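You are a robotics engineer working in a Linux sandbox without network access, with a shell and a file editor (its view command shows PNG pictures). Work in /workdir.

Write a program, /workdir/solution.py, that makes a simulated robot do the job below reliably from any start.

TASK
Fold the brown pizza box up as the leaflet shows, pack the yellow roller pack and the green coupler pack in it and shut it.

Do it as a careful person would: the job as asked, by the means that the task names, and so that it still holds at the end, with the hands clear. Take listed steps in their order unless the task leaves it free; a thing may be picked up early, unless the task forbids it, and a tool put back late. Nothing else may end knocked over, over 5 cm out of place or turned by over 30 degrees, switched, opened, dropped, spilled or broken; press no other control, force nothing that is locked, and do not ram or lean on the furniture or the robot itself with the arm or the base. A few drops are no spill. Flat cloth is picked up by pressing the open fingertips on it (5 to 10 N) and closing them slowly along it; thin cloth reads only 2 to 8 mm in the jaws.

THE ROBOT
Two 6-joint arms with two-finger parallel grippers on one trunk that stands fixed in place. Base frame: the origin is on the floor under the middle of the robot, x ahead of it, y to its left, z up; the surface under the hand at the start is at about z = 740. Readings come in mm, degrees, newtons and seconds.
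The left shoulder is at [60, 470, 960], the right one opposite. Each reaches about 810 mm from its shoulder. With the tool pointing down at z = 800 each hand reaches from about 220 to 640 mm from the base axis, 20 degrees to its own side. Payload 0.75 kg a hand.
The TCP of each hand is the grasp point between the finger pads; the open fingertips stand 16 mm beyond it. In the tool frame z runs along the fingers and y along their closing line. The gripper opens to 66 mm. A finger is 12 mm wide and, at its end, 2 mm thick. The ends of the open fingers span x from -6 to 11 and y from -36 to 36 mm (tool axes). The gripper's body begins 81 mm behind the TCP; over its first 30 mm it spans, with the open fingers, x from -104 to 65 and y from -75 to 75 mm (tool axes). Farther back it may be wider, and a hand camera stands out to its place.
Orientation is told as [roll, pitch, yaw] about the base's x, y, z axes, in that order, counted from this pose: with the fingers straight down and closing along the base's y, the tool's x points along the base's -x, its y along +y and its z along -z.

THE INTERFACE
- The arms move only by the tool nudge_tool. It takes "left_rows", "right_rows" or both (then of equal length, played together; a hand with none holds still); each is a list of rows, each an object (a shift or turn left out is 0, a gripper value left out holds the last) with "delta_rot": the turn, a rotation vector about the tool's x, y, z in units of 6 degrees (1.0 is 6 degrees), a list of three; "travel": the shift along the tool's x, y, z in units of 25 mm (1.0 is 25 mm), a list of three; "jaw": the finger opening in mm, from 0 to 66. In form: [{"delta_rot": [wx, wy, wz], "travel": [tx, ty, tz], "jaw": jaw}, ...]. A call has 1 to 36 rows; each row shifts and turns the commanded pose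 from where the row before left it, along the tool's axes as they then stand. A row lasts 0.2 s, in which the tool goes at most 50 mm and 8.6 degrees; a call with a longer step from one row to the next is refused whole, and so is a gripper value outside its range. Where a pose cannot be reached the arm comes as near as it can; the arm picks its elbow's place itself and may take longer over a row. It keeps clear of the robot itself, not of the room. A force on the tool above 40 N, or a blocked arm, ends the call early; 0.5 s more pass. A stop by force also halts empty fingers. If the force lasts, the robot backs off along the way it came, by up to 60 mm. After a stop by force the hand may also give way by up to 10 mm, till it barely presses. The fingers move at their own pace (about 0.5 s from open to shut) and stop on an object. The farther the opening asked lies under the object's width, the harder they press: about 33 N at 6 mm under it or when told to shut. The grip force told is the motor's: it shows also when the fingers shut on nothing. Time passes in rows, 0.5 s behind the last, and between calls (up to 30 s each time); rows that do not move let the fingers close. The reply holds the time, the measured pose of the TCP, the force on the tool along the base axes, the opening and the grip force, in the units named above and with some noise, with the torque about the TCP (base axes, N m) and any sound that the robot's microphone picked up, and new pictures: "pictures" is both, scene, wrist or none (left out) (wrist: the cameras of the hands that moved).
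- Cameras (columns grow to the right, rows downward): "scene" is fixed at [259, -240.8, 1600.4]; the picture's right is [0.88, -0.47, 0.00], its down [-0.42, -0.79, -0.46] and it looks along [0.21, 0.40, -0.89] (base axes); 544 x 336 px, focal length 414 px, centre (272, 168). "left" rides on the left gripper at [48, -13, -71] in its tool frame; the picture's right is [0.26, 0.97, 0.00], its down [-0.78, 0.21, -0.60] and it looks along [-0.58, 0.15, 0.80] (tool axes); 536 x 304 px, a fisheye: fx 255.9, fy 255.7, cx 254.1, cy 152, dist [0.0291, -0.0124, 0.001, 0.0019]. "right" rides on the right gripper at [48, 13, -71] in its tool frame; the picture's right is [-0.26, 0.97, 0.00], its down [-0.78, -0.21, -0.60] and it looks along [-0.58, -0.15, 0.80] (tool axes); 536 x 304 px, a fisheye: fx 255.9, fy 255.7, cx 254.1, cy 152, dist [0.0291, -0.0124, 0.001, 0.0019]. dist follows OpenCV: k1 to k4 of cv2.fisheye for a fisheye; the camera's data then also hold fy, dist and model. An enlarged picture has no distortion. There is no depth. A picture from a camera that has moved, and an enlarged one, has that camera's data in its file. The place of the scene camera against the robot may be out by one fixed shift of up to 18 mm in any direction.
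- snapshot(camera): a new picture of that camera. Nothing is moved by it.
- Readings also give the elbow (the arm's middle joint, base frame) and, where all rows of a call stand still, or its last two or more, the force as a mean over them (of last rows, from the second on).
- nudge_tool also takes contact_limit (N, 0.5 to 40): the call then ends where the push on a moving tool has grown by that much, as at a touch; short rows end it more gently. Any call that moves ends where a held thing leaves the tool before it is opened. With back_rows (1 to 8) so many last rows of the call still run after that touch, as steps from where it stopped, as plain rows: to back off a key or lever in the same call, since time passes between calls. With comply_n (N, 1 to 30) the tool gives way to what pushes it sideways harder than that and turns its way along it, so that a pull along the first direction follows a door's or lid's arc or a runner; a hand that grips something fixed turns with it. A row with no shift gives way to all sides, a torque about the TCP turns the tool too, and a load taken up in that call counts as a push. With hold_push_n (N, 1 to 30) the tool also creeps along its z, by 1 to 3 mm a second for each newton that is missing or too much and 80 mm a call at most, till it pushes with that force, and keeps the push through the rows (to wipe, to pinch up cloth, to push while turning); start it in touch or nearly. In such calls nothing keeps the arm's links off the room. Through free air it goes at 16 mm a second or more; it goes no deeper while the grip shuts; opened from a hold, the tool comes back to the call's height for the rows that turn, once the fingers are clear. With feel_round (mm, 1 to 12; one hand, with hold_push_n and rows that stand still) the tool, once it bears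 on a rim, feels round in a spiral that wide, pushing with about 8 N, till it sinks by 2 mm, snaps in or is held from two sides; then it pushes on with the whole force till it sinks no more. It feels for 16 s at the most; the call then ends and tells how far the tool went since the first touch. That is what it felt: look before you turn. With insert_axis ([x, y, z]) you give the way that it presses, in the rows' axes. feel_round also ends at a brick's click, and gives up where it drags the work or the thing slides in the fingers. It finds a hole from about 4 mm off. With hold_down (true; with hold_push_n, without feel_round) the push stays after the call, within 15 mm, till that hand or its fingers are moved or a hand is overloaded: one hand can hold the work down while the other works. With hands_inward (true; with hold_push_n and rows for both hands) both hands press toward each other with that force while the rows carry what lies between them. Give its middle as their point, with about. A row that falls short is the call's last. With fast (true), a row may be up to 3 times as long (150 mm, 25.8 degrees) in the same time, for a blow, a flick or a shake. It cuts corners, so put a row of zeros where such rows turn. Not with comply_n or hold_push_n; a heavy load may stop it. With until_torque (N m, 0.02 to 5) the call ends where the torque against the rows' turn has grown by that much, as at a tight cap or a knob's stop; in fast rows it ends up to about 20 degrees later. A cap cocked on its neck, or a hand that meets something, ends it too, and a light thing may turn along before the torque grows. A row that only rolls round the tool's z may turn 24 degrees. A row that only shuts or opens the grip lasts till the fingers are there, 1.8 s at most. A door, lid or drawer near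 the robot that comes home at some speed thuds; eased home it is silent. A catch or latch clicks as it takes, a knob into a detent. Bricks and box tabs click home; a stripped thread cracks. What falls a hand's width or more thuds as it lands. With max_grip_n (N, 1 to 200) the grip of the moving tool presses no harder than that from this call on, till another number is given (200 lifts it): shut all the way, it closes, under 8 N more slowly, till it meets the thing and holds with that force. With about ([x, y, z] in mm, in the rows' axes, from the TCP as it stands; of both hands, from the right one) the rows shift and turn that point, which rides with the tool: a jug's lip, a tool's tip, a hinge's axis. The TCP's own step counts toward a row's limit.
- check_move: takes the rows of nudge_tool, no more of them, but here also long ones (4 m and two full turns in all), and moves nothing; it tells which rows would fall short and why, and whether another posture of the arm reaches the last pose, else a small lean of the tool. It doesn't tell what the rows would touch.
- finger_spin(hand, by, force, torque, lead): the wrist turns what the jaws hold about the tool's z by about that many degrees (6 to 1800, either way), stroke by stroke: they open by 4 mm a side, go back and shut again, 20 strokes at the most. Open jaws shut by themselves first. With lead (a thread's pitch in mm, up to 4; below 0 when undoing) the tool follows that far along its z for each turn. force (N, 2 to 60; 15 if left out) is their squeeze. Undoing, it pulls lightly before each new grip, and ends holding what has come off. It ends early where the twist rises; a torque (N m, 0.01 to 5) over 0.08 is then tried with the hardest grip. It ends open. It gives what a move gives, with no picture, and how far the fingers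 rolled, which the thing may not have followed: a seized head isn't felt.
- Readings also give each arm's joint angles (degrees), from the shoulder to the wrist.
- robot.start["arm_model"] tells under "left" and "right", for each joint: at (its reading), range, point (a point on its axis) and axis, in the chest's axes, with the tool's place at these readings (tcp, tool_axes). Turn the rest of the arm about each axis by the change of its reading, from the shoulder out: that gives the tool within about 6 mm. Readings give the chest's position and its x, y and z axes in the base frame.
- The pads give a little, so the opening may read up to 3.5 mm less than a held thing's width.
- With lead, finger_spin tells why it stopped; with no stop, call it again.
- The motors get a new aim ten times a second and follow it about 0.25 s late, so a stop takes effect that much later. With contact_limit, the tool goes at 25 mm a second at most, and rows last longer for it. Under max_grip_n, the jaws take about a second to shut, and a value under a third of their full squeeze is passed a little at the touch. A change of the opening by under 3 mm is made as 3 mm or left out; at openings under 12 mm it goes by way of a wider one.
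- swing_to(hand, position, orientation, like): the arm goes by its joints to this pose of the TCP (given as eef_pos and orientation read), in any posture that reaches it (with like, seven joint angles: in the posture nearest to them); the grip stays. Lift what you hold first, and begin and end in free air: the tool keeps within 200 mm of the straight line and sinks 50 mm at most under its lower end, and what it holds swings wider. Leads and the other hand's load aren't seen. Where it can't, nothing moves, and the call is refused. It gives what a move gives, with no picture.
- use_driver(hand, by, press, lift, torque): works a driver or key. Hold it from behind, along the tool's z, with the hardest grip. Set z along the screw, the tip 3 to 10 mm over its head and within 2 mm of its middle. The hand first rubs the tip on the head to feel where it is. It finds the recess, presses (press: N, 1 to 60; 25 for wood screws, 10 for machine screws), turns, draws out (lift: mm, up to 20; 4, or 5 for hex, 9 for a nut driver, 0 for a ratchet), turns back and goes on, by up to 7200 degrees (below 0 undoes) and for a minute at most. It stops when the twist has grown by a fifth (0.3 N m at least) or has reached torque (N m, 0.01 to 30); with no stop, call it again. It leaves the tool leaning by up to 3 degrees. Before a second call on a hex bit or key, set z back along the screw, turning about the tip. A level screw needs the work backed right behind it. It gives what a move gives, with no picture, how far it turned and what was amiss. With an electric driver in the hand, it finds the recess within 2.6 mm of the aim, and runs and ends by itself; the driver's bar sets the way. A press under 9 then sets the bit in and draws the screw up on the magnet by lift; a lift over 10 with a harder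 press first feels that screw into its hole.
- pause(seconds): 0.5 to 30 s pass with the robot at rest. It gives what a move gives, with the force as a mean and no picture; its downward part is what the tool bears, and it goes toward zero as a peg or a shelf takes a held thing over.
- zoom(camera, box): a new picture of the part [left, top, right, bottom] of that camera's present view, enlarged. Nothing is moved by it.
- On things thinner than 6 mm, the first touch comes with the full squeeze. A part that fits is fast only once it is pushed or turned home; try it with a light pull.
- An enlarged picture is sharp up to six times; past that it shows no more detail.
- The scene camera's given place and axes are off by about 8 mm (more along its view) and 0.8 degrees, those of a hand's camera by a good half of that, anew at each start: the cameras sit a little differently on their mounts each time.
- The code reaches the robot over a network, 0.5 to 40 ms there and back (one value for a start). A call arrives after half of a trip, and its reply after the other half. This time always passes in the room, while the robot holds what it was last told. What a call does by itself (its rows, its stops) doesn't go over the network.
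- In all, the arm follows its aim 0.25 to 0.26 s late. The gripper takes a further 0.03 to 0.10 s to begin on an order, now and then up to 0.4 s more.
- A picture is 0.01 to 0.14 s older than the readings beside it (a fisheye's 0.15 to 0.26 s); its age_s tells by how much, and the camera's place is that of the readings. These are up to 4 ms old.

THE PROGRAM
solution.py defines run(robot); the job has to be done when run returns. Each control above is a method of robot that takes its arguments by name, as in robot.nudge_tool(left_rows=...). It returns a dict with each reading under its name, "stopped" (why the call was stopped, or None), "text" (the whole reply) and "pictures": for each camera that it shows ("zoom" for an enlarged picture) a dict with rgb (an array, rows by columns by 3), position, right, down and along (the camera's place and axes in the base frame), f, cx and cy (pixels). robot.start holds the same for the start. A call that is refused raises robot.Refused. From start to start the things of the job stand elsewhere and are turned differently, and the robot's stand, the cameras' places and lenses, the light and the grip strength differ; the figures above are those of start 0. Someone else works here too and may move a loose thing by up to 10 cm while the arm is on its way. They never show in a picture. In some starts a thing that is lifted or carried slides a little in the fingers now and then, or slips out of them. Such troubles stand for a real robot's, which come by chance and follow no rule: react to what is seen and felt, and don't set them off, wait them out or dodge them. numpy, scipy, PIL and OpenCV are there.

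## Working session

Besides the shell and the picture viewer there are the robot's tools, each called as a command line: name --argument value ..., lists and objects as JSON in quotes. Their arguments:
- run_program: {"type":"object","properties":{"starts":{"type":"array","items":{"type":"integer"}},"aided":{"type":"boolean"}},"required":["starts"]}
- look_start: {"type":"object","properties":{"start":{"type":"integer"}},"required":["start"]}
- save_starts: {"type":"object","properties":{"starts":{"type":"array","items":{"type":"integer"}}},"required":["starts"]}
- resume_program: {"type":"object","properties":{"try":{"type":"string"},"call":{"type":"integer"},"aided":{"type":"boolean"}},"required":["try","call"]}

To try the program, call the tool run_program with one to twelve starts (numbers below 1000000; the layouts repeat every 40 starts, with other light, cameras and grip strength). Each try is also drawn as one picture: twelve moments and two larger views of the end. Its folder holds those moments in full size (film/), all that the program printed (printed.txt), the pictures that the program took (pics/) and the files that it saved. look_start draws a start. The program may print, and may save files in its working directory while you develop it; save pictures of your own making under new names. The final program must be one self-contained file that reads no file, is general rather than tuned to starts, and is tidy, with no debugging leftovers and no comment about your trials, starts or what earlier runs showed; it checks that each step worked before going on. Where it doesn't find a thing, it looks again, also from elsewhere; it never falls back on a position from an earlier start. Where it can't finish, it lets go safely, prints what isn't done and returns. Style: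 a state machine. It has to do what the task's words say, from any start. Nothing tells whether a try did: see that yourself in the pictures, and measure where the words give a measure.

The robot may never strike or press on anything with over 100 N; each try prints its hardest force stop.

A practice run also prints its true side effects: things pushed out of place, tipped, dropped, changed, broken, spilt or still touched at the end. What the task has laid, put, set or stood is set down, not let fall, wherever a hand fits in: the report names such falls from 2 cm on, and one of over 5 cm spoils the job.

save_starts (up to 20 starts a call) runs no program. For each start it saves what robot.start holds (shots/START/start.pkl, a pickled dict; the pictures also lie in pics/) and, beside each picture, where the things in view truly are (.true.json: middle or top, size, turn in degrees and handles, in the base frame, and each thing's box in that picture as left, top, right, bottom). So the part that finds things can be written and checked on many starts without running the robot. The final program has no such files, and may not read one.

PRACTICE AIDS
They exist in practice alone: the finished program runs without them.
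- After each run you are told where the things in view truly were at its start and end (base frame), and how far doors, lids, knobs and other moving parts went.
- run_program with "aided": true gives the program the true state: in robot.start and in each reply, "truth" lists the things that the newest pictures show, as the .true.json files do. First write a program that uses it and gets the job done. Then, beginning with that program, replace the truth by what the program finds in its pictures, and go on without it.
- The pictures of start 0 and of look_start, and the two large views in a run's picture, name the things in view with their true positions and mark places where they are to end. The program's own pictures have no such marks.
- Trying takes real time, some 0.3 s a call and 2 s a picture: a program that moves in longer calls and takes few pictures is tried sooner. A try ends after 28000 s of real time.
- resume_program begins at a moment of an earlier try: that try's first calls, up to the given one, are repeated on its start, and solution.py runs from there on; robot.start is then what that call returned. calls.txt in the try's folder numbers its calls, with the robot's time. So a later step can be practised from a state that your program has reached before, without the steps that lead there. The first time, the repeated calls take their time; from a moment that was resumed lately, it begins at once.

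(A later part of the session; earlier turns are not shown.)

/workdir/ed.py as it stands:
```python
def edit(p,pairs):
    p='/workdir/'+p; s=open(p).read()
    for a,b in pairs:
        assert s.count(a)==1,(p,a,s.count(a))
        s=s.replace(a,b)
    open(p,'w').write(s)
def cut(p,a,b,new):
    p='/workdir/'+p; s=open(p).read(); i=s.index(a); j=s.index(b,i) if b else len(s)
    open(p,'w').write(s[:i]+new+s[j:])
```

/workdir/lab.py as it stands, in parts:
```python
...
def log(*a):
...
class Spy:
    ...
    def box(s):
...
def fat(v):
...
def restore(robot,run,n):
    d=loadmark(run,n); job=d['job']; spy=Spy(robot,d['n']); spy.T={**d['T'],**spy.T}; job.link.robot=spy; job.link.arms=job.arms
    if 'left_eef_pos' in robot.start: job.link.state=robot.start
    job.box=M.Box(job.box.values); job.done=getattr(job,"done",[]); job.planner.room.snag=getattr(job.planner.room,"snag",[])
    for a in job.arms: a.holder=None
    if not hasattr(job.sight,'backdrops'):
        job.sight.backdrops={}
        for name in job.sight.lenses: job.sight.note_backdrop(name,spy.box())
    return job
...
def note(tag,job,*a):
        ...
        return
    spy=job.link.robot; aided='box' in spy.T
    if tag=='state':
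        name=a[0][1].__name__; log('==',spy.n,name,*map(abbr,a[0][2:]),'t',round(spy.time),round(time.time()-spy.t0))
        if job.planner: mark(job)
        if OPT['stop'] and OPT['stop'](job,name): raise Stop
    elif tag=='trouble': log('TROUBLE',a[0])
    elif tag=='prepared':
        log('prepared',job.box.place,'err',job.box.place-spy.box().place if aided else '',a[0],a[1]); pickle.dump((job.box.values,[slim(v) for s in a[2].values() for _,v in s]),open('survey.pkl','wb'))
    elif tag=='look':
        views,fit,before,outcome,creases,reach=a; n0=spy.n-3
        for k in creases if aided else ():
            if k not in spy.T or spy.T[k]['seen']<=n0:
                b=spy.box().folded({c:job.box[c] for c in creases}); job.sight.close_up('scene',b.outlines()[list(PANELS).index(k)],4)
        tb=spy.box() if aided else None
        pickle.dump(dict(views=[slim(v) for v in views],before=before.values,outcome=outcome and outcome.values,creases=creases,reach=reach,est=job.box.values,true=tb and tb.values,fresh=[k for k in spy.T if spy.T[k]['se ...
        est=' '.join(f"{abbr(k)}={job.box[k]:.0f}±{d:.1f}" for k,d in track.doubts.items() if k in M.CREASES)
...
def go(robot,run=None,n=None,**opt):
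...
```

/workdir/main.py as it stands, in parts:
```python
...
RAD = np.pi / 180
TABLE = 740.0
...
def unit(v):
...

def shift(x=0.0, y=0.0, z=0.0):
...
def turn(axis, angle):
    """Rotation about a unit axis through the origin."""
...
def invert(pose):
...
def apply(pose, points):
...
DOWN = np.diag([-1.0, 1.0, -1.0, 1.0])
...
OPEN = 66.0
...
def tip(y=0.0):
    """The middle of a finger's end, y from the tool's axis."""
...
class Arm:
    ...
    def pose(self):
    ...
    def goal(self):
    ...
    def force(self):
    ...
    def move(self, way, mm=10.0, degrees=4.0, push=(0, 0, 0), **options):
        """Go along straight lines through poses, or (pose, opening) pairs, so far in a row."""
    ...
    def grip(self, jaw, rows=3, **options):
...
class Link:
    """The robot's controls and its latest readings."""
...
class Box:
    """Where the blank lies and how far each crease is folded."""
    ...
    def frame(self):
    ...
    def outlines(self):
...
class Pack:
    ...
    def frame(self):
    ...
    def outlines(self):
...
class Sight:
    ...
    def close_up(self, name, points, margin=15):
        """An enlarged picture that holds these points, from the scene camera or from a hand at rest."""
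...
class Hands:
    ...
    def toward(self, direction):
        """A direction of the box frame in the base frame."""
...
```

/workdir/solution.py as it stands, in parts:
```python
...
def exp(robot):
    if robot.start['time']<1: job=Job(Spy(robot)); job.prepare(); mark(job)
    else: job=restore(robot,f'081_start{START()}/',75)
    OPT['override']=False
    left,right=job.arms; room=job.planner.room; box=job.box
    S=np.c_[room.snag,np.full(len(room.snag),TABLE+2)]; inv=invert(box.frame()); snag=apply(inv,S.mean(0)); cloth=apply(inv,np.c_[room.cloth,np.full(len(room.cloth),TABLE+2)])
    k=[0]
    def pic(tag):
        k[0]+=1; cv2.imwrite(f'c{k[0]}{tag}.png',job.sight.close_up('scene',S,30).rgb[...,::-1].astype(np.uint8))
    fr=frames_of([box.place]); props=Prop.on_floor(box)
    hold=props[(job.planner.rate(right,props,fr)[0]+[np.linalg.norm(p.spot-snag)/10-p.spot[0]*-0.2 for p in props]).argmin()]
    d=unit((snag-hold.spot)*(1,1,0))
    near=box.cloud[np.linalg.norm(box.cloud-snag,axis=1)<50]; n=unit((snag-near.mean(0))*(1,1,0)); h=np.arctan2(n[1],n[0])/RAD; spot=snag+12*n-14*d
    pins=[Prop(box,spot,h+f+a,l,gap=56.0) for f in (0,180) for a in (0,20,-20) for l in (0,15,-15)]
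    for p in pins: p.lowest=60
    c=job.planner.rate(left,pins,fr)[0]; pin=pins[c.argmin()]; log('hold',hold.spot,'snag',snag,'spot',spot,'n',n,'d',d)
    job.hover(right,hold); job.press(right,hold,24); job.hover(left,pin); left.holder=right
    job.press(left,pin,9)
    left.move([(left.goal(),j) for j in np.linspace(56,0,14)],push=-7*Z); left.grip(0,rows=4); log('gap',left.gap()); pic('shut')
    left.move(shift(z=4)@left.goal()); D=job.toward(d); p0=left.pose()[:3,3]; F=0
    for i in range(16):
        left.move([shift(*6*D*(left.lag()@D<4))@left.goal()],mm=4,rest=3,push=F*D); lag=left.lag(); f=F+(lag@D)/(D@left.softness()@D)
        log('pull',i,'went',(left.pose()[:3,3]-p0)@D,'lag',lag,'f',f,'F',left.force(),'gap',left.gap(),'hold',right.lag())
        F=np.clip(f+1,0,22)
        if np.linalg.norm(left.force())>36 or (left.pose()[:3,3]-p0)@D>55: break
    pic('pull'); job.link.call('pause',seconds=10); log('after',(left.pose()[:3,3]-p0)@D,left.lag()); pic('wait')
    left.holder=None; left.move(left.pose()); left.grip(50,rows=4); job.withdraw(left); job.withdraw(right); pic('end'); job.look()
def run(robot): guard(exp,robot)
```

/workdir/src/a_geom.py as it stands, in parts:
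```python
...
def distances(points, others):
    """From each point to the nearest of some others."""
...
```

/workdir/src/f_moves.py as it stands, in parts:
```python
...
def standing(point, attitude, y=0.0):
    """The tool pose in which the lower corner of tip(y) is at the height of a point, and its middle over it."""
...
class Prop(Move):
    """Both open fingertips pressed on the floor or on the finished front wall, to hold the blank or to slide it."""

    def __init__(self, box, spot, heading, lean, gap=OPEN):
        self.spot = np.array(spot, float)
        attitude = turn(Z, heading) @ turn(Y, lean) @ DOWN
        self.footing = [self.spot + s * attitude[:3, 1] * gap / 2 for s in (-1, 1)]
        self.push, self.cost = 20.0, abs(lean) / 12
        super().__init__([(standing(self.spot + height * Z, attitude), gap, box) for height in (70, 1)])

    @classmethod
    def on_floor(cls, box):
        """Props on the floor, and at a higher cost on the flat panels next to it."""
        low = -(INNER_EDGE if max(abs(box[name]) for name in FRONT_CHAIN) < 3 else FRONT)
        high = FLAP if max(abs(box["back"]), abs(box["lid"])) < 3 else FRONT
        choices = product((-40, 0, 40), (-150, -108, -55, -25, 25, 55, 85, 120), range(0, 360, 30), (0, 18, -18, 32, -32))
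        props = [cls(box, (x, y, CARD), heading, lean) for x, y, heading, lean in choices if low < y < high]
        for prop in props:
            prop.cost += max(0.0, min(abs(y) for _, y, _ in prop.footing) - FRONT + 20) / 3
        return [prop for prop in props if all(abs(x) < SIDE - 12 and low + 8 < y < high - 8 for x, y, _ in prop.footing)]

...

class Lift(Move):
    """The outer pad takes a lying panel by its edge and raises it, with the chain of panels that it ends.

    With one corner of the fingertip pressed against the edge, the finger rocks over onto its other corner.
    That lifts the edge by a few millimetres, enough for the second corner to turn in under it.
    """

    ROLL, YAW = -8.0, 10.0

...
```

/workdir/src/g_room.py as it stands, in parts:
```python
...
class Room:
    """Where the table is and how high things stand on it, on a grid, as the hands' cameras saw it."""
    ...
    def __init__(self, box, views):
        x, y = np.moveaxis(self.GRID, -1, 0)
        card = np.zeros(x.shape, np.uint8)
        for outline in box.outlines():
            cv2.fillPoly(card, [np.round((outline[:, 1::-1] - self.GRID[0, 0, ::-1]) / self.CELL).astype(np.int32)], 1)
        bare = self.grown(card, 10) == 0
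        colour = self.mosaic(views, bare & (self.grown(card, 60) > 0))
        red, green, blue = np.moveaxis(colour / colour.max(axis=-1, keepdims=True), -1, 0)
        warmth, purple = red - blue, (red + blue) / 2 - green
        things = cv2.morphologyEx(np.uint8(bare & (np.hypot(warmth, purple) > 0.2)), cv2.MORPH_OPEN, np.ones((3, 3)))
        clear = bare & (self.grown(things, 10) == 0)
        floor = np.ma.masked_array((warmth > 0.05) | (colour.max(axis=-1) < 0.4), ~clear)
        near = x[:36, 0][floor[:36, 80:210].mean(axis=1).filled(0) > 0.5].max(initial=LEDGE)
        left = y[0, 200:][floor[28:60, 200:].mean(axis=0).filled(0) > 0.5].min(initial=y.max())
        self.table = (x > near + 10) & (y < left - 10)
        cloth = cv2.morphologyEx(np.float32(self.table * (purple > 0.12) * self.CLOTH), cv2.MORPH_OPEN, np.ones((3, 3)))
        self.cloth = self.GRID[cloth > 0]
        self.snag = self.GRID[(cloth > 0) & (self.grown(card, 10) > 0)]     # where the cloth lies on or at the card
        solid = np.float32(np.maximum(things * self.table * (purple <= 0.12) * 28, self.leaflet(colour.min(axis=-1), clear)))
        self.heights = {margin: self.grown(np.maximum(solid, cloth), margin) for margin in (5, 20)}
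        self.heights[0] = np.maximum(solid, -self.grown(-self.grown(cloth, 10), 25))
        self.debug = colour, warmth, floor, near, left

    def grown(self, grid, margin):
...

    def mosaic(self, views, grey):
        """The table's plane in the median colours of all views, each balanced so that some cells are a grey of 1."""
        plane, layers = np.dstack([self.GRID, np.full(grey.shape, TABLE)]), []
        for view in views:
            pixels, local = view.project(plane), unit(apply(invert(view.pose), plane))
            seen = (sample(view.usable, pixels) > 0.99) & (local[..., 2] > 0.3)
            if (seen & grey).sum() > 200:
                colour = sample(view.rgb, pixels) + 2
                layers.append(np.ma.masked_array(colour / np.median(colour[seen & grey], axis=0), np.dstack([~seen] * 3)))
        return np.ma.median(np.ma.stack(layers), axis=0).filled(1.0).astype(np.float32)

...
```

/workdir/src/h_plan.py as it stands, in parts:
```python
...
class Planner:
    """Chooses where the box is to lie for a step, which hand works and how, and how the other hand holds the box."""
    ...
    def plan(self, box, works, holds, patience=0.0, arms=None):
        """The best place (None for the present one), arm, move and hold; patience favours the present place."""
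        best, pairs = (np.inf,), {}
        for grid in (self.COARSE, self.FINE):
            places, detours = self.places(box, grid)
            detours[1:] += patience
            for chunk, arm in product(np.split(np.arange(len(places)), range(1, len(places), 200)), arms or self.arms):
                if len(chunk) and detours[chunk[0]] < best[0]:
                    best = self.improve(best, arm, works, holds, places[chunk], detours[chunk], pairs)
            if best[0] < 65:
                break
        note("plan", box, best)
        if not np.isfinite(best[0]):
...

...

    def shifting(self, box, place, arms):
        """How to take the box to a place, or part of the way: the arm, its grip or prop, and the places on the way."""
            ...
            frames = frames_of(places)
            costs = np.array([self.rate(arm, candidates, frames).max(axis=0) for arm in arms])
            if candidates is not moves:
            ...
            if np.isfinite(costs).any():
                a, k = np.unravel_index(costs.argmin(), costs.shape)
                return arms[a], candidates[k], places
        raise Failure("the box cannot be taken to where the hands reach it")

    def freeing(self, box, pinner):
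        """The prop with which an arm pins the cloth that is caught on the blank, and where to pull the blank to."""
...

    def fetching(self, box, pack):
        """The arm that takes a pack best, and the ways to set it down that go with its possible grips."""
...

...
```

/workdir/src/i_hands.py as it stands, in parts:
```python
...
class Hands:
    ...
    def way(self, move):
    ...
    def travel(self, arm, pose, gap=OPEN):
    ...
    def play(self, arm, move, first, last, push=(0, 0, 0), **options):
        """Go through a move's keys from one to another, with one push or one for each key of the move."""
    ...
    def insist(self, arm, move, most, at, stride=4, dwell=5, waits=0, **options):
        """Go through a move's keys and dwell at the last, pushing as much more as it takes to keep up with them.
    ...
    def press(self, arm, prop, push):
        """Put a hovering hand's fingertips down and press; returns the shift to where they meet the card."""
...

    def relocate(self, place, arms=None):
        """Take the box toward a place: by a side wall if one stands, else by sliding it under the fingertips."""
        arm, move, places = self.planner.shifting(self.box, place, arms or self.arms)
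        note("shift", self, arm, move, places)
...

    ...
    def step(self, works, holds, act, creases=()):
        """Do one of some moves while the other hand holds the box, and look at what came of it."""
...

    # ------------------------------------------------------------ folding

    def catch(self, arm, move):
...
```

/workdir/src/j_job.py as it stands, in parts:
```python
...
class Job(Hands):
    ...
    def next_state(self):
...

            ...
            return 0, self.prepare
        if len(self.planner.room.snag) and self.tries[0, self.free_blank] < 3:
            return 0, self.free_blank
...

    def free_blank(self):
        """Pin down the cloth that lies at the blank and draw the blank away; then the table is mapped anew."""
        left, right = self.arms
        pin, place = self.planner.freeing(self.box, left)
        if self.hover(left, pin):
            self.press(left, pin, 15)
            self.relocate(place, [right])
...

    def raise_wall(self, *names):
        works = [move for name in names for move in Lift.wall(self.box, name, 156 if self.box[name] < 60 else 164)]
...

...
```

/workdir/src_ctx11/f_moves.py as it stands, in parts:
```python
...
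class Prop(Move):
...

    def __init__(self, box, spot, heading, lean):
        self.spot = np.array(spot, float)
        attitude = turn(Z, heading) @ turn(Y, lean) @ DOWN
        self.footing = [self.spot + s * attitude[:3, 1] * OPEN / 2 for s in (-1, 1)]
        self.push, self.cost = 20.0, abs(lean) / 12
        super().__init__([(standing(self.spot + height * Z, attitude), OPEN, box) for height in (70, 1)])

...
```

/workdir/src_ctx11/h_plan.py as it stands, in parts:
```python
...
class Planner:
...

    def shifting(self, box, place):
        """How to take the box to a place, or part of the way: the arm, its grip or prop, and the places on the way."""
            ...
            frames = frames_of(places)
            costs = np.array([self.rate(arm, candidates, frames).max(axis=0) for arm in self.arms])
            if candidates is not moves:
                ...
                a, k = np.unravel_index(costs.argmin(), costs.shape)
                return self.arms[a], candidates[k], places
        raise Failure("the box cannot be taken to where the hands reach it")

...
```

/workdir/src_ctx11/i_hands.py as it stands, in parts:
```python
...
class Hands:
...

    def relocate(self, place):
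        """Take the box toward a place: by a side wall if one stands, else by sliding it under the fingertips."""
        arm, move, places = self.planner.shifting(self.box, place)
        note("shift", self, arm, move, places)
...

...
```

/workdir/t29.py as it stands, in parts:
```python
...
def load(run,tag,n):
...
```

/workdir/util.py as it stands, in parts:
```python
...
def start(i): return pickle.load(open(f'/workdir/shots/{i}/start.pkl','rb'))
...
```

resume_program --try "081_start16" --call 75

```text
start 16: the program ran to its end; ended at 200 s after 46 calls; force stops 0; side effects: none; picture: runs/085_start16/film.png
truly, at the start (base frame, mm): brown pizza box middle [275.0, 159.0, 742.0], turned -33.0 degrees; yellow roller pack middle [414.0, -170.0, 757.0], turned 92.0 degrees; brown pizza box inside top [276.0, 160.0, 743.0], turned -33.0 degrees; green coupler pack middle [304.0, -175.0, 757.0], turned 92.0 degrees; brown pizza box back wall middle [334.0, 249.0, 742.0], turned to 0.1 degrees (shut 90.0, open 0.0); brown pizza box right back ear middle [432.0, 184.0, 742.0], turned to 0.0 degrees (shut 90.0, open 0.0); brown pizza box right side middle [374.0, 94.0, 742.0], turned to -0.0 degrees (shut 90.0, open 0.0); brown pizza box lid middle [391.0, 335.0, 743.0], turned to 0.8 degrees (shut 90.0, open 0.0); brown pizza box right lid wing middle [482.0, 279.0, 743.0], turned to -0.0 degrees (shut 90.0, open 0.0); brown pizza box left back ear middle [235.0, 313.0, 741.0], turned to 0.0 degrees (shut 90.0, open 0.0); small plywood board middle [359.0, -172.0, 744.0], turned 92.0 degrees; brown pizza box left side middle [176.0, 224.0, 742.0], turned to -0.0 degrees (shut 90.0, open 0.0); brown pizza box front wall middle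 [215.0, 68.0, 742.0], turned to -0.0 degrees (shut 90.0, open 0.0); brown pizza box right front ear middle [314.0, 4.0, 742.0], turned to 0.0 degrees (shut 90.0, open 0.0); brown pizza box left lid wing middle [303.0, 397.0, 743.0], turned to -0.0 degrees (shut 90.0, open 0.0); brown pizza box wall top middle [199.0, 43.0, 742.0], turned to 0.0 degrees (shut 90.0, open 0.0)
truly, at the end (base frame, mm): brown pizza box middle [274.0, 157.0, 742.0], turned -32.0 degrees; yellow roller pack middle [414.0, -170.0, 757.0], turned 92.0 degrees; brown pizza box inside top [274.0, 158.0, 743.0], turned -32.0 degrees; green coupler pack middle [304.0, -175.0, 757.0], turned 92.0 degrees; cross coupler middle [445.0, -335.0, 753.0], turned -45.0 degrees; small plywood board middle [359.0, -172.0, 744.0], turned 92.0 degrees; nylon spacer middle [540.0, -330.0, 758.0], turned -90.0 degrees; teal gear motor middle [445.0, -436.0, 758.0], turned -90.0 degrees; nylon spacer middle [540.0, -360.0, 758.0], turned -90.0 degrees; pin rack middle [540.0, -375.0, 747.0], turned -90.0 degrees; roller post middle [615.0, -308.0, 760.0], turned -90.0 degrees; brown pizza box left lid wing middle [298.0, 396.0, 743.0], turned to -0.0 degrees (shut 90.0, open 0.0); roller post middle [615.0, -356.0, 760.0], turned -90.0 degrees; brown pizza box lid flap middle [440.0, 418.0, 743.0], turned to -0.5 degrees (shut 90.0, open 0.0); brown pizza box right front ear middle [316.0, 3.0, 742.0], turned to 0.0 degrees (shut 90.0, open 0.0); purple cloth middle [558.0, 467.0, 756.0], its own corners [[568.0, 588.0, 741.0], [622.0, 462.0, 741.0], [477.0, 388.0, 741.0], [474.0, 412.0, 741.0]], 25% lying open
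truly, parts that move: brown pizza box back wall turns from 90 (shut) to 0 (open) degrees: 0.1 at the start, 0 to 0.5 on the way, 0.4 at the end; brown pizza box right back ear turns from 90 (shut) to 0 (open) degrees: 0 at the start, 0 to 0 on the way, 0 at the end; brown pizza box right side turns from 90 (shut) to 0 (open) degrees: -0 at the start, -0 to 0.1 on the way, 0.1 at the end; brown pizza box lid turns from 90 (shut) to 0 (open) degrees: 0.8 at the start, -0.3 to 0.8 on the way, 0.1 at the end; brown pizza box right lid wing turns from 90 (shut) to 0 (open) degrees: -0 at the start, -0 to 0.7 on the way, 0.7 at the end; brown pizza box left back ear turns from 90 (shut) to 0 (open) degrees: 0 at the start, 0 to 0 on the way, 0 at the end; brown pizza box left side turns from 90 (shut) to 0 (open) degrees: -0 at the start, -0 to -0 on the way, 0 at the end; brown pizza box front wall turns from 90 (shut) to 0 (open) degrees: -0 at the start, -0 to -0 on the way, 0 at the end
```

resume_program --try "081_start23" --call 75

```text
start 23: the program ran to its end; ended at 209 s after 45 calls; force stops 0; side effects: none; picture: runs/086_start23/film.png
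truly, at the start (base frame, mm): brown pizza box middle [394.0, 51.0, 742.0], turned -2.0 degrees; yellow roller pack middle [329.0, -218.0, 757.0], turned -88.0 degrees; brown pizza box inside top [394.0, 52.0, 743.0], turned -2.0 degrees; green coupler pack middle [439.0, -215.0, 757.0], turned -88.0 degrees; brown pizza box left side middle [276.0, 54.0, 742.0], turned to 0.0 degrees (shut 90.0, open 0.0); brown pizza box front wall middle [391.0, -58.0, 742.0], turned to -0.0 degrees (shut 90.0, open 0.0); brown pizza box back wall middle [397.0, 159.0, 742.0], turned to 0.1 degrees (shut 90.0, open 0.0); brown pizza box left front ear middle [273.0, -53.0, 742.0], turned to 0.0 degrees (shut 90.0, open 0.0); brown pizza box left back ear middle [279.0, 162.0, 742.0], turned to -0.0 degrees (shut 90.0, open 0.0); small plywood board middle [384.0, -216.0, 744.0], turned -88.0 degrees; brown pizza box wall top middle [390.0, -88.0, 742.0], turned to 0.0 degrees (shut 90.0, open 0.0); cross coupler middle [495.0, -435.0, 753.0], turned -45.0 degrees; brown pizza box right side middle [512.0, 47.0, 742.0], turned to -0.0 degrees (shut 90.0, open 0.0); brown pizza box inner wall middle [389.0, -117.0, 742.0], turned to 0.0 degrees (shut 90.0, open 0.0); brown pizza box right front ear middle [509.0, -60.0, 742.0], turned to -0.0 degrees (shut 90.0, open 0.0); brown pizza box right back ear middle [515.0, 155.0, 742.0], turned to -0.0 degrees (shut 90.0, open 0.0)
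truly, at the end (base frame, mm): brown pizza box middle [393.0, 48.0, 742.0], turned -2.0 degrees; yellow roller pack middle [329.0, -218.0, 757.0], turned -88.0 degrees; brown pizza box inside top [393.0, 49.0, 743.0], turned -2.0 degrees; green coupler pack middle [439.0, -215.0, 757.0], turned -88.0 degrees; small plywood board middle [384.0, -216.0, 744.0], turned -88.0 degrees; brown pizza box inner wall middle [387.0, -120.0, 742.0], turned to -0.0 degrees (shut 90.0, open 0.0); brown pizza box wall top middle [388.0, -90.0, 742.0], turned to -0.0 degrees (shut 90.0, open 0.0); cross coupler middle [495.0, -435.0, 753.0], turned -45.0 degrees; brown pizza box front wall middle [389.0, -60.0, 742.0], turned to 0.0 degrees (shut 90.0, open 0.0); brown pizza box left front ear middle [271.0, -56.0, 742.0], turned to 0.0 degrees (shut 90.0, open 0.0); brown pizza box right front ear middle [507.0, -64.0, 742.0], turned to -0.0 degrees (shut 90.0, open 0.0); nylon spacer middle [590.0, -430.0, 758.0], turned -90.0 degrees; nylon spacer middle [590.0, -460.0, 758.0], turned -90.0 degrees; teal gear motor middle [495.0, -536.0, 758.0], turned -90.0 degrees; brown pizza box lid flap middle [403.0, 357.0, 743.0], turned to -0.0 degrees (shut 90.0, open 0.0); pin rack middle [590.0, -475.0, 747.0], turned -90.0 degrees
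truly, parts that move: brown pizza box left side turns from 90 (shut) to 0 (open) degrees: 0 at the start, 0 to 0 on the way, 0 at the end; brown pizza box front wall turns from 90 (shut) to 0 (open) degrees: -0 at the start, -0 to -0 on the way, 0 at the end; brown pizza box back wall turns from 90 (shut) to 0 (open) degrees: 0.1 at the start, 0.1 to 1.9 on the way, 0.3 at the end; brown pizza box left front ear turns from 90 (shut) to 0 (open) degrees: 0 at the start, 0 to 0 on the way, 0 at the end; brown pizza box left back ear turns from 90 (shut) to 0 (open) degrees: -0 at the start, -0 to 0.2 on the way, 0.2 at the end; brown pizza box wall top turns from 90 (shut) to 0 (open) degrees: 0 at the start, 0 to 0 on the way, -0 at the end; brown pizza box right side turns from 90 (shut) to 0 (open) degrees: -0 at the start, -0 to -0 on the way, 0 at the end; brown pizza box inner wall turns from 90 (shut) to 0 (open) degrees: 0 at the start, 0 to 0 on the way, -0 at the end
```

```bash
cd /workdir && cat runs/08[56]*/log.txt | grep -v -E 'look|pressed'| cut -c1-130; python3 mont.py view/m.png 4 0.6 runs/08[56]*/c*.png
```

```text
hold [  0. -25.   3.] snag [ 65.4 316.8   2. ] spot [ 69.  313.3   2. ] n [0.5 0.9 0. ] d [ 0.2  1.  -0. ]
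  ! 91 nudge_tool stopped in row 5 (left hand): the held thing left the tool; the commanded pose is now the measured one
gap 3.4
pull 0 went 8.1 lag [-0.5  0.3  1.9] f -0.1 F [-10.2   0.9   2.5] gap 2.0 hold [-1.8  2.5  0.9]
pull 1 went 14.7 lag [-1.6  0.4  1.5] f 0.6 F [-10.2   1.7   2.7] gap 2.0 hold [-1.9  2.7  0.8]
pull 2 went 23.0 lag [-2.8 -1.9  1.3] f 0.2 F [-10.2   1.6   3.1] gap 2.0 hold [-2.2  2.7  0.8]
pull 3 went 28.4 lag [-2.9 -1.   2.5] f 0.1 F [-9.4  1.5  2.1] gap 2.0 hold [-2.1  2.7  0.8]
pull 4 went 33.6 lag [-1.6 -1.2  2.1] f 0.4 F [-10.9   1.6   2.1] gap 2.0 hold [-2.1  2.8  0.8]
pull 5 went 41.1 lag [-2.8 -2.   0.7] f 0.0 F [-11.1   0.5   2.2] gap 2.0 hold [-2.1  2.9  0.9]
pull 6 went 46.4 lag [-2.2 -1.7  1.1] f -0.1 F [-10.9   0.7   2.6] gap 2.0 hold [-2.   2.8  0.8]
pull 7 went 52.3 lag [-2.7 -1.   1.9] f -0.1 F [-11.4   0.4   2.7] gap 2.0 hold [-2.   2.8  0.8]
pull 8 went 57.6 lag [-2.  -0.8  1.3] f 0.2 F [-11.9   0.5   3. ] gap 2.0 hold [-2.   2.8  0.8]
after 58.6 [-3.1 -1.1  1.1]
hold [-40.  55.   3.] snag [136.4 248.3   2. ] spot [138.7 240.3   2. ] n [1.  0.2 0. ] d [ 0.7  0.7 -0. ]
  ! 90 nudge_tool stopped in row 12 (left hand): the held thing left the tool; the commanded pose is now the measured one
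gap 1.8
pull 0 went 5.4 lag [-0.1 -1.2  0.9] f -0.3 F [-10.7   4.5   1.9] gap 1.8 hold [-0.2  3.9  0.3]
pull 1 went 13.4 lag [-1.3 -2.8  0.6] f -0.3 F [-11.2   4.    2.5] gap 1.8 hold [-0.1  4.5  0.4]
pull 2 went 18.3 lag [-1.2 -1.5  0.8] f 0.1 F [-11.1   3.8   1.9] gap 1.8 hold [0.  4.6 0.5]
pull 3 went 24.3 lag [-0.  -2.6  1.7] f 0.5 F [-11.1   3.3   3.4] gap 1.8 hold [0.  4.7 0.5]
pull 4 went 28.7 lag [-0.4 -0.1  1.8] f 1.3 F [-11.4   3.2   1.9] gap 1.8 hold [0.  4.7 0.5]
pull 5 went 40.5 lag [-3.  -5.7  0.4] f 0.3 F [-10.7   3.1   2.2] gap 1.8 hold [0.6 5.9 0.6]
pull 6 went 42.9 lag [-0.9 -2.7  1.4] f 0.5 F [-11.7   3.4   2.8] gap 1.8 hold [0.6 5.9 0.6]
pull 7 went 49.7 lag [-1.4 -3.3  0.9] f 0.4 F [-11.5   2.6   3. ] gap 1.8 hold [0.6 5.9 0.6]
pull 8 went 55.7 lag [-1.3 -3.5  0.5] f 0.2 F [-12.7   3.9   1.1] gap 1.8 hold [0.6 5.9 0.6]
after 56.4 [-2.1 -3.6  0.8]
```

View /workdir/view/m.png

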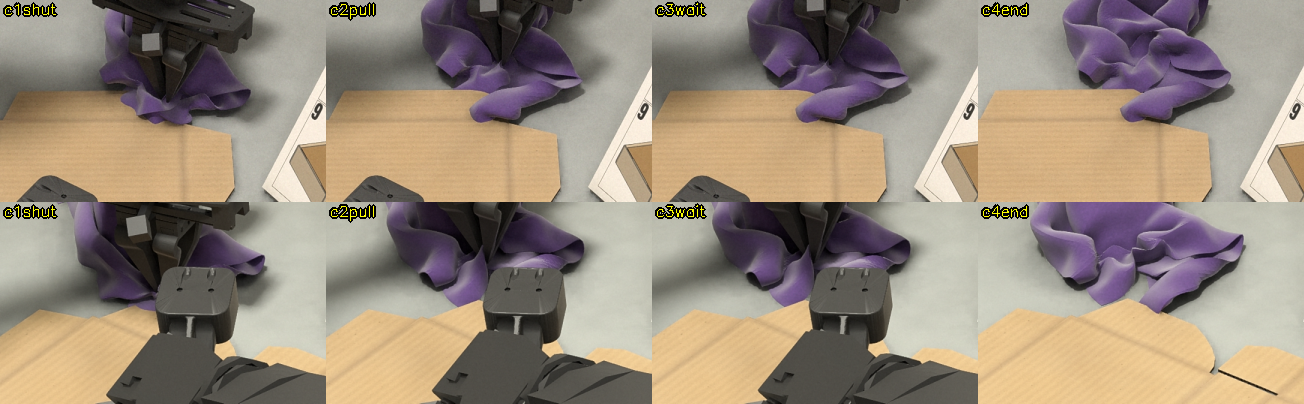

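```bash
cd /workdir && python3 - <<'EOF'
from ed import *
edit('solution.py',[("left.move(shift(z=4)@left.goal());","left.move(shift(z=12)@left.goal()); left.move(shift(*job.toward(40*d))@left.goal());"),("@D>55","@D>85"),("range(16)","range(20)"),("""        log('pull',i,'went',(left.pose()[:3,3]-p0)@D,'lag',lag,'f',f,'F',left.force(),'gap',left.gap(),'hold',right.lag())""","""        log('pull',i,(left.pose()[:3,3]-p0)@D,'f',f,'F',np.linalg.norm(left.force()),left.gap())"""),("6*D*","8*D*"),("left.move(left.pose());","left.move(left.pose()); left.move(shift(*-60*D)@left.goal());")])
EOF
```

```text
(no output)
```

resume_program --try "081_start16" --call 75

```text
start 16: the program ran to its end; ended at 205 s after 50 calls; force stops 0; side effects: none; picture: runs/087_start16/film.png
truly, at the start (base frame, mm): brown pizza box middle [275.0, 159.0, 742.0], turned -33.0 degrees; yellow roller pack middle [414.0, -170.0, 757.0], turned 92.0 degrees; brown pizza box inside top [276.0, 160.0, 743.0], turned -33.0 degrees; green coupler pack middle [304.0, -175.0, 757.0], turned 92.0 degrees; brown pizza box back wall middle [334.0, 249.0, 742.0], turned to 0.1 degrees (shut 90.0, open 0.0); brown pizza box right back ear middle [432.0, 184.0, 742.0], turned to 0.0 degrees (shut 90.0, open 0.0); brown pizza box right side middle [374.0, 94.0, 742.0], turned to -0.0 degrees (shut 90.0, open 0.0); brown pizza box lid middle [391.0, 335.0, 743.0], turned to 0.8 degrees (shut 90.0, open 0.0); brown pizza box right lid wing middle [482.0, 279.0, 743.0], turned to -0.0 degrees (shut 90.0, open 0.0); brown pizza box left back ear middle [235.0, 313.0, 741.0], turned to 0.0 degrees (shut 90.0, open 0.0); small plywood board middle [359.0, -172.0, 744.0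], turned 92.0 degrees; brown pizza box left side middle [176.0, 224.0, 742.0], turned to -0.0 degrees (shut 90.0, open 0.0); brown pizza box front wall middle [215.0, 68.0, 742.0], turned to -0.0 degrees (shut 90.0, open 0.0); brown pizza box right front ear middle [314.0, 4.0, 742.0], turned to 0.0 degrees (shut 90.0, open 0.0); brown pizza box left lid wing middle [303.0, 397.0, 743.0], turned to -0.0 degrees (shut 90.0, open 0.0); brown pizza box wall top middle [199.0, 43.0, 742.0], turned to 0.0 degrees (shut 90.0, open 0.0)
truly, at the end (base frame, mm): brown pizza box middle [274.0, 158.0, 742.0], turned -33.0 degrees; yellow roller pack middle [414.0, -170.0, 757.0], turned 92.0 degrees; brown pizza box inside top [275.0, 159.0, 743.0], turned -33.0 degrees; green coupler pack middle [304.0, -175.0, 757.0], turned 92.0 degrees; cross coupler middle [445.0, -335.0, 753.0], turned -45.0 degrees; small plywood board middle [359.0, -172.0, 744.0], turned 92.0 degrees; teal gear motor middle [445.0, -436.0, 758.0], turned -90.0 degrees; nylon spacer middle [540.0, -330.0, 758.0], turned -90.0 degrees; nylon spacer middle [540.0, -360.0, 758.0], turned -90.0 degrees; pin rack middle [540.0, -375.0, 747.0], turned -90.0 degrees; roller post middle [615.0, -308.0, 760.0], turned -90.0 degrees; brown pizza box left lid wing middle [301.0, 396.0, 742.0], turned to -0.0 degrees (shut 90.0, open 0.0); roller post middle [615.0, -356.0, 760.0], turned -90.0 degrees; brown pizza box lid flap middle [442.0, 418.0, 743.0], turned to -0.1 degrees (shut 90.0, open 0.0); brown pizza box right front ear middle [315.0, 3.0, 742.0], turned to 0.0 degrees (shut 90.0, open 0.0); purple cloth middle [569.0, 482.0, 754.0], its own corners [[575.0, 602.0, 741.0], [632.0, 477.0, 741.0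], [476.0, 384.0, 741.0], [492.0, 442.0, 741.0]], 25% lying open
truly, parts that move: brown pizza box back wall turns from 90 (shut) to 0 (open) degrees: 0.1 at the start, 0 to 0.3 on the way, 0 at the end; brown pizza box right back ear turns from 90 (shut) to 0 (open) degrees: 0 at the start, 0 to 0.2 on the way, 0.2 at the end; brown pizza box right side turns from 90 (shut) to 0 (open) degrees: -0 at the start, -0 to 0.3 on the way, 0.3 at the end; brown pizza box lid turns from 90 (shut) to 0 (open) degrees: 0.8 at the start, 0.1 to 0.8 on the way, 0.4 at the end; brown pizza box right lid wing turns from 90 (shut) to 0 (open) degrees: -0 at the start, -0 to -0 on the way, -0 at the end; brown pizza box left back ear turns from 90 (shut) to 0 (open) degrees: 0 at the start, 0 to 0 on the way, 0 at the end; brown pizza box left side turns from 90 (shut) to 0 (open) degrees: -0 at the start, -0 to -0 on the way, 0 at the end; brown pizza box front wall turns from 90 (shut) to 0 (open) degrees: -0 at the start, -0 to -0 on the way, 0 at the end
```

resume_program --try "081_start23" --call 75

```text
start 23: the program ran to its end; ended at 216 s after 50 calls; force stops 0; side effects: none; picture: runs/088_start23/film.png
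truly, at the start (base frame, mm): brown pizza box middle [394.0, 51.0, 742.0], turned -2.0 degrees; yellow roller pack middle [329.0, -218.0, 757.0], turned -88.0 degrees; brown pizza box inside top [394.0, 52.0, 743.0], turned -2.0 degrees; green coupler pack middle [439.0, -215.0, 757.0], turned -88.0 degrees; brown pizza box left side middle [276.0, 54.0, 742.0], turned to 0.0 degrees (shut 90.0, open 0.0); brown pizza box front wall middle [391.0, -58.0, 742.0], turned to -0.0 degrees (shut 90.0, open 0.0); brown pizza box back wall middle [397.0, 159.0, 742.0], turned to 0.1 degrees (shut 90.0, open 0.0); brown pizza box left front ear middle [273.0, -53.0, 742.0], turned to 0.0 degrees (shut 90.0, open 0.0); brown pizza box left back ear middle [279.0, 162.0, 742.0], turned to -0.0 degrees (shut 90.0, open 0.0); small plywood board middle [384.0, -216.0, 744.0], turned -88.0 degrees; brown pizza box wall top middle [390.0, -88.0, 742.0], turned to 0.0 degrees (shut 90.0, open 0.0); cross coupler middle [495.0, -435.0, 753.0], turned -45.0 degrees; brown pizza box right side middle [512.0, 47.0, 742.0], turned to -0.0 degrees (shut 90.0, open 0.0); brown pizza box inner wall middle [389.0, -117.0, 742.0], turned to 0.0 degrees (shut 90.0, open 0.0); brown pizza box right front ear middle [509.0, -60.0, 742.0], turned to -0.0 degrees (shut 90.0, open 0.0); brown pizza box right back ear middle [515.0, 155.0, 742.0], turned to -0.0 degrees (shut 90.0, open 0.0)
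truly, at the end (base frame, mm): brown pizza box middle [393.0, 48.0, 742.0], turned -2.0 degrees; yellow roller pack middle [329.0, -218.0, 757.0], turned -88.0 degrees; brown pizza box inside top [393.0, 50.0, 743.0], turned -2.0 degrees; green coupler pack middle [439.0, -215.0, 757.0], turned -88.0 degrees; small plywood board middle [384.0, -216.0, 744.0], turned -88.0 degrees; brown pizza box inner wall middle [388.0, -120.0, 742.0], turned to -0.0 degrees (shut 90.0, open 0.0); brown pizza box wall top middle [389.0, -90.0, 742.0], turned to -0.0 degrees (shut 90.0, open 0.0); cross coupler middle [495.0, -435.0, 753.0], turned -45.0 degrees; brown pizza box front wall middle [390.0, -60.0, 742.0], turned to 0.0 degrees (shut 90.0, open 0.0); brown pizza box left front ear middle [272.0, -56.0, 742.0], turned to 0.0 degrees (shut 90.0, open 0.0); brown pizza box right front ear middle [508.0, -63.0, 742.0], turned to 0.0 degrees (shut 90.0, open 0.0); nylon spacer middle [590.0, -430.0, 758.0], turned -90.0 degrees; nylon spacer middle [590.0, -460.0, 758.0], turned -90.0 degrees; teal gear motor middle [495.0, -536.0, 758.0], turned -90.0 degrees; brown pizza box lid flap middle [402.0, 357.0, 742.0], turned to -0.0 degrees (shut 90.0, open 0.0); pin rack middle [590.0, -475.0, 747.0], turned -90.0 degrees
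truly, parts that move: brown pizza box left side turns from 90 (shut) to 0 (open) degrees: 0 at the start, 0 to 0 on the way, 0 at the end; brown pizza box front wall turns from 90 (shut) to 0 (open) degrees: -0 at the start, -0 to -0 on the way, 0 at the end; brown pizza box back wall turns from 90 (shut) to 0 (open) degrees: 0.1 at the start, 0 to 2.3 on the way, 0 at the end; brown pizza box left front ear turns from 90 (shut) to 0 (open) degrees: 0 at the start, 0 to 0 on the way, 0 at the end; brown pizza box left back ear turns from 90 (shut) to 0 (open) degrees: -0 at the start, -0 to -0 on the way, 0 at the end; brown pizza box wall top turns from 90 (shut) to 0 (open) degrees: 0 at the start, 0 to 0 on the way, -0 at the end; brown pizza box right side turns from 90 (shut) to 0 (open) degrees: -0 at the start, -0 to -0 on the way, 0 at the end; brown pizza box inner wall turns from 90 (shut) to 0 (open) degrees: 0 at the start, 0 to 0 on the way, -0 at the end
```

```bash
cd /workdir && cat runs/08[78]*/log.txt | grep -v -E 'look|pressed'| cut -c1-130; python3 mont.py view/m.png 4 0.6 runs/08[78]*/c*.png
```

```text
hold [  0. -25.   3.] snag [ 65.4 316.8   2. ] spot [ 69.  313.3   2. ] n [0.5 0.9 0. ] d [ 0.2  1.  -0. ]
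  ! 91 nudge_tool stopped in row 4 (left hand): the held thing left the tool; the commanded pose is now the measured one
gap 7.1
pull 0 6.1 f 0.1 F 11.5 1.7
pull 1 16.4 f 0.3 F 12.4 1.7
pull 2 23.5 f 0.7 F 11.2 1.7
pull 3 30.8 f 1.5 F 12.9 1.7
pull 4 35.5 f 3.6 F 14.7 1.7
pull 5 57.6 f 0.2 F 12.0 1.7
pull 6 58.6 f -0.4 F 12.0 1.7
pull 7 63.2 f 0.2 F 13.7 1.7
pull 8 72.1 f 0.5 F 4.0 1.7
pull 9 80.2 f 0.8 F 14.2 1.7
pull 10 88.2 f 1.1 F 15.9 1.7
after 89.3 [-3.1 -1.2  0.7]
hold [-40.  55.   3.] snag [136.4 248.3   2. ] spot [138.7 240.3   2. ] n [1.  0.2 0. ] d [ 0.7  0.7 -0. ]
  ! 91 nudge_tool stopped in row 12 (left hand): the held thing left the tool; the commanded pose is now the measured one
gap 2.4
pull 0 8.2 f -0.6 F 12.1 2.4
pull 1 16.8 f -0.3 F 13.2 2.4
pull 2 24.6 f -0.1 F 13.9 2.4
pull 3 34.0 f -0.2 F 13.4 2.4
pull 4 40.5 f 0.1 F 13.5 2.4
pull 5 49.3 f 0.2 F 13.3 2.4
pull 6 57.6 f 0.1 F 15.3 2.4
pull 7 66.7 f -0.3 F 14.9 2.4
pull 8 72.8 f -0.1 F 14.6 2.4
pull 9 81.3 f -0.0 F 12.6 2.4
pull 10 88.4 f 0.4 F 16.5 2.4
after 89.1 [-1.3 -2.6 -1. ]
```

View /workdir/view/m.png

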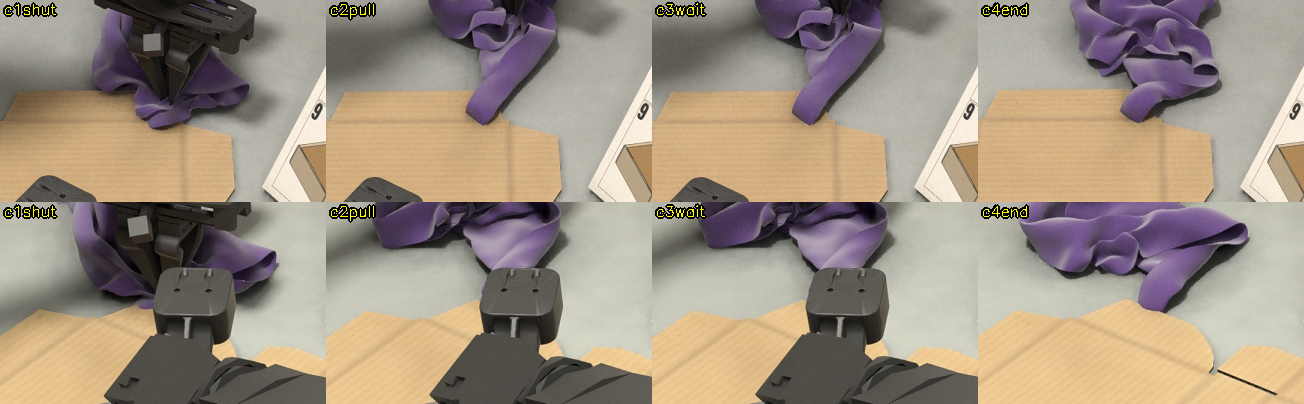

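```bash
cd /workdir && grep -n "def distances" -A4 src/*.py && grep -n "def steps" -A4 src/*.py && python3 - <<'EOF'
from ed import *
cut('src/f_moves.py','''    @classmethod
    def on_cloth''','''    @classmethod
    def all(cls, box):
        return cls.on_floor''','')
edit('src/f_moves.py',[('''    def __init__(self, box, spot, heading, lean, gap=OPEN):''','''    def __init__(self, box, spot, heading, lean):'''),
('attitude[:3, 1] * gap / 2 for s in (-1, 1)]','attitude[:3, 1] * OPEN / 2 for s in (-1, 1)]'),
('height * Z, attitude), gap, box) for height in (70, 1)])','height * Z, attitude), OPEN, box) for height in (70, 1)])'),
('''class Lift(Move):''','''class Pluck(Move):
    """The jaws pinch up the cloth where it is caught on the card, and pull it away."""

    lowest = 60.0
    GAP = 54.0

    def __init__(self, box, spot, heading, lean, pull):
        attitude, away = turn(Z, heading) @ turn(Y, lean) @ DOWN, apply(turn(Z, pull), X)
        self.pushes, self.cost = (spot, away), abs(lean) / 6 + 12 * abs(away @ attitude[:3, 1])
        keys = [(standing(spot + height * Z, attitude), self.GAP, box) for height in (70, 1)]
        keys += [(standing(spot + 9 * Z + length * away, attitude), 0.0, box) for length in range(0, 81, 8)]
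        self.forces, self.onward = [0 * Z] * len(keys), [away] * len(keys)
        super().__init__(keys)

    @classmethod
    def all(cls, box, snag):
        """Pinches across the strip of cloth that leads from the first point of a snag toward the second."""
        end, further = apply(invert(box.frame()), np.c_[snag, (TABLE + 2,) * 2])
        along = unit(further - end)
        heading = np.arctan2(along[1], along[0]) / RAD
        return [cls(box, end + 14 * along, heading + flip, lean, heading + aside)
                for flip, lean, aside in product((0, 180), (0, -15, 15), range(-45, 46, 15))]


class Lift(Move):''')])
edit('src/g_room.py',[('''        self.cloth = self.GRID[cloth > 0]
        self.snag = self.GRID[(cloth > 0) & (self.grown(card, 10) > 0)]     # where the cloth lies on or at the card
''','''        self.snag = self.find_snag(card, cloth > 0)
'''),('''    def mosaic(self''','''    def find_snag(self, card, cloth):
        """Where the cloth reaches farthest onto the card, and the middle of it near there; None if they lie apart."""
        outside, inside = (cv2.distanceTransform(part, cv2.DIST_L2, 5) * self.CELL for part in (1 - card, card))
        cells, gaps = self.GRID[cloth], (outside - inside)[cloth]
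        if gaps.min(initial=np.inf) > 10:
            return None
        tips = cells[gaps < gaps.min() + 4]
        end = tips[np.linalg.norm(tips - cells.mean(axis=0), axis=1).argmax()]
        return np.array([end, cells[np.linalg.norm(cells - end, axis=1) < 40].mean(axis=0)])

    def mosaic(self''')])
cut('src/h_plan.py','    def freeing(','    def fetching(','')
edit('src/h_plan.py',[('''            detours[1:] += patience
''','''            detours[1:] += patience + 200 * (self.room.snag is not None)
''')])
cut('src/j_job.py','    def free_blank(','    def raise_wall(','''    def free_blank(self):
        """Pull off the cloth that is caught on the blank; then the table is mapped anew."""
        self.step(Pluck.all(self.box, self.planner.room.snag), Prop.on_floor(self.box), self.pluck)
        self.planner = None

''')
edit('src/j_job.py',[('if len(self.planner.room.snag) and self.tries[0, self.free_blank] < 3:','if self.planner.room.snag is not None and self.tries[0, self.free_blank] < 5:')])
edit('src/i_hands.py',[('def relocate(self, place, arms=None):','def relocate(self, place):'),('self.planner.shifting(self.box, place, arms or self.arms)','self.planner.shifting(self.box, place)'),
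('''    # ------------------------------------------------------------ folding
''','''    def pluck(self, arm, move):
        """Pinch up the cloth, pull as hard as it takes to get it off the card, and lay it down half way back."""
        self.travel(arm, *self.way(move)[0])
        self.press(arm, move, 9)
        arm.move([(arm.goal(), gap) for gap in np.linspace(move.GAP, 0, 14)], push=-7 * Z)
        arm.grip(0, rows=4)
        self.insist(arm, move, 16, 0.0, stride=1, dwell=3, waits=6, mm=5)
        self.play(arm, move, len(move.keys) - 1, len(move.keys) // 2)

    # ------------------------------------------------------------ folding
''')])
edit('src/h_plan.py',[('def shifting(self, box, place, arms):','def shifting(self, box, place):'),('.max(axis=0) for arm in arms])','.max(axis=0) for arm in self.arms])'),('return arms[a], candidates[k], places','return self.arms[a], candidates[k], places')])
edit('lab.py',[('job.planner.room.snag=getattr(job.planner.room,"snag",[])','job.planner.room.snag=(lambda s: s if s is not None and len(s)==2 else None)(getattr(job.planner.room,"snag",None))')])
EOF
grep -n "distances" src/*.py; python3 build.py; cat > t34.py <<'EOF'
from lab import *
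import util
class R:
    Refused=KeyError
    def __init__(s,i): s.start=util.start(i)
ims=[]
for f in sorted(glob.glob(f'runs/{sys.argv[1]}*/survey*.pkl')):
    i=int(f.split('start')[1].split('/')[0]); vals,V=pickle.load(open(f,'rb')); b=Box(vals); room=Room(b,[fat(v) for v in V]); t=time.time()
    im=np.ascontiguousarray(np.clip(room.debug[0][...,::-1]*150,0,255).astype(np.uint8)); im=cv2.resize(im,None,fx=4,fy=4); px=lambda p:tuple(((np.asarray(p)[1::-1]-Room.GRID[0,0,::-1])/5*4+2).astype(int).tolist())
    for o in b.outlines(): cv2.polylines(im,[np.array([px(p) for p in o])],True,(0,0,0))
    if room.snag is not None:
        link=Link(R(i)); pl=Planner(link.arms,room); M.note=lambda *a:0
        place,arm,w,h=pl.plan(b,Pluck.all(b,room.snag),Prop.on_floor(b)); print(i,place,arm.name,w.cost,w.pushes,h.spot,time.time()-t)
        for s in (-27,27): cv2.circle(im,px(apply(b.frame()@w.keys[1][0],tip(s))),3,(0,255,255),-1)
        cv2.line(im,*[px(apply(b.frame()@w.keys[k][0],tip())) for k in (1,-1)],(0,255,0)); cv2.circle(im,px(room.snag[0]),2,(0,0,255),-1)
    c=px(apply(b.frame(),(120,280,0))); ims.append(im[c[1]-100:c[1]+100,c[0]-110:c[0]+110])
cv2.imwrite('view/m.png',np.hstack(ims))
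EOF
python3 t34.py 080
```

```text
src/a_geom.py:82:def distances(points, others):
src/a_geom.py-83-    """From each point to the nearest of some others."""
src/a_geom.py-84-    return np.linalg.norm(np.asarray(points)[:, None] - others, axis=2).min(axis=1)
src/a_geom.py-85-
src/a_geom.py-86-
src/a_geom.py:77:def steps(a, b, size):
src/a_geom.py-78-    """Values from a to b, both included, at most size apart."""
src/a_geom.py-79-    return np.linspace(a, b, 1 + max(1, int(np.ceil(abs(b - a) / size))))
src/a_geom.py-80-
src/a_geom.py-81-
src/a_geom.py:82:def distances(points, others):
10 None left 10.985281374238568 (array([143.9, 253.1,   2. ]), array([0.5, 0.9, 0. ])) [  0. -25.   3.] 0.653663158416748
16 None left 3.1058285412302475 (array([ 70.9, 300.8,   2. ]), array([0.3, 1. , 0. ])) [  0. -25.   3.] 0.6087491512298584
23 None left 8.48528137423857 (array([141.6, 261.2,   2. ]), array([0.6, 0.8, 0. ])) [-40.  25.   3.] 0.9439375400543213
29 None left 8.48528137423857 (array([136.7, 234.3,   2. ]), array([0.6, 0.8, 0. ])) [-40. -55.   3.] 0.5722312927246094
```

View /workdir/view/m.png

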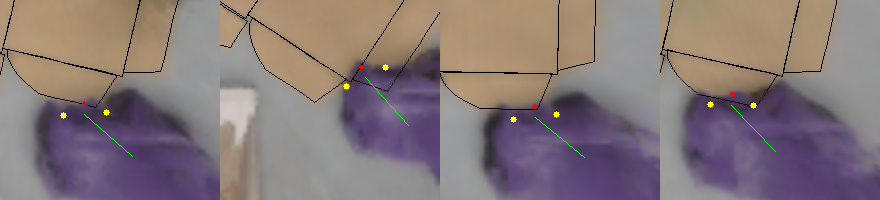

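```bash
cd /workdir && python3 - <<'EOF'
from ed import *
cut('src/a_geom.py','def distances(','def ','') if 0 else None
s=open('src/a_geom.py').read(); i=s.index('def distances('); j=s.index('\n\n\n',i)+3; open('src/a_geom.py','w').write(s[:i]+s[j:])
edit('lab.py',[("open('survey.pkl','wb')","open(f'survey{spy.n:03d}.pkl','wb')")])
EOF
python3 build.py; cat > solution.py <<'EOF'
import sys; sys.path.insert(0,'/workdir')
from lab import *
def stop(job,name):
    if job.planner: cv2.imwrite(f'c{job.link.robot.n:03d}.png',job.sight.close_up('scene',apply(job.box.frame(),[[120,280,0]]),90).rgb[...,::-1].astype(np.uint8))
    return name=='raise_wall'
def run(robot): go(robot,verbose=True,override=False,stop=stop)
EOF
```

```text
(no output)
```

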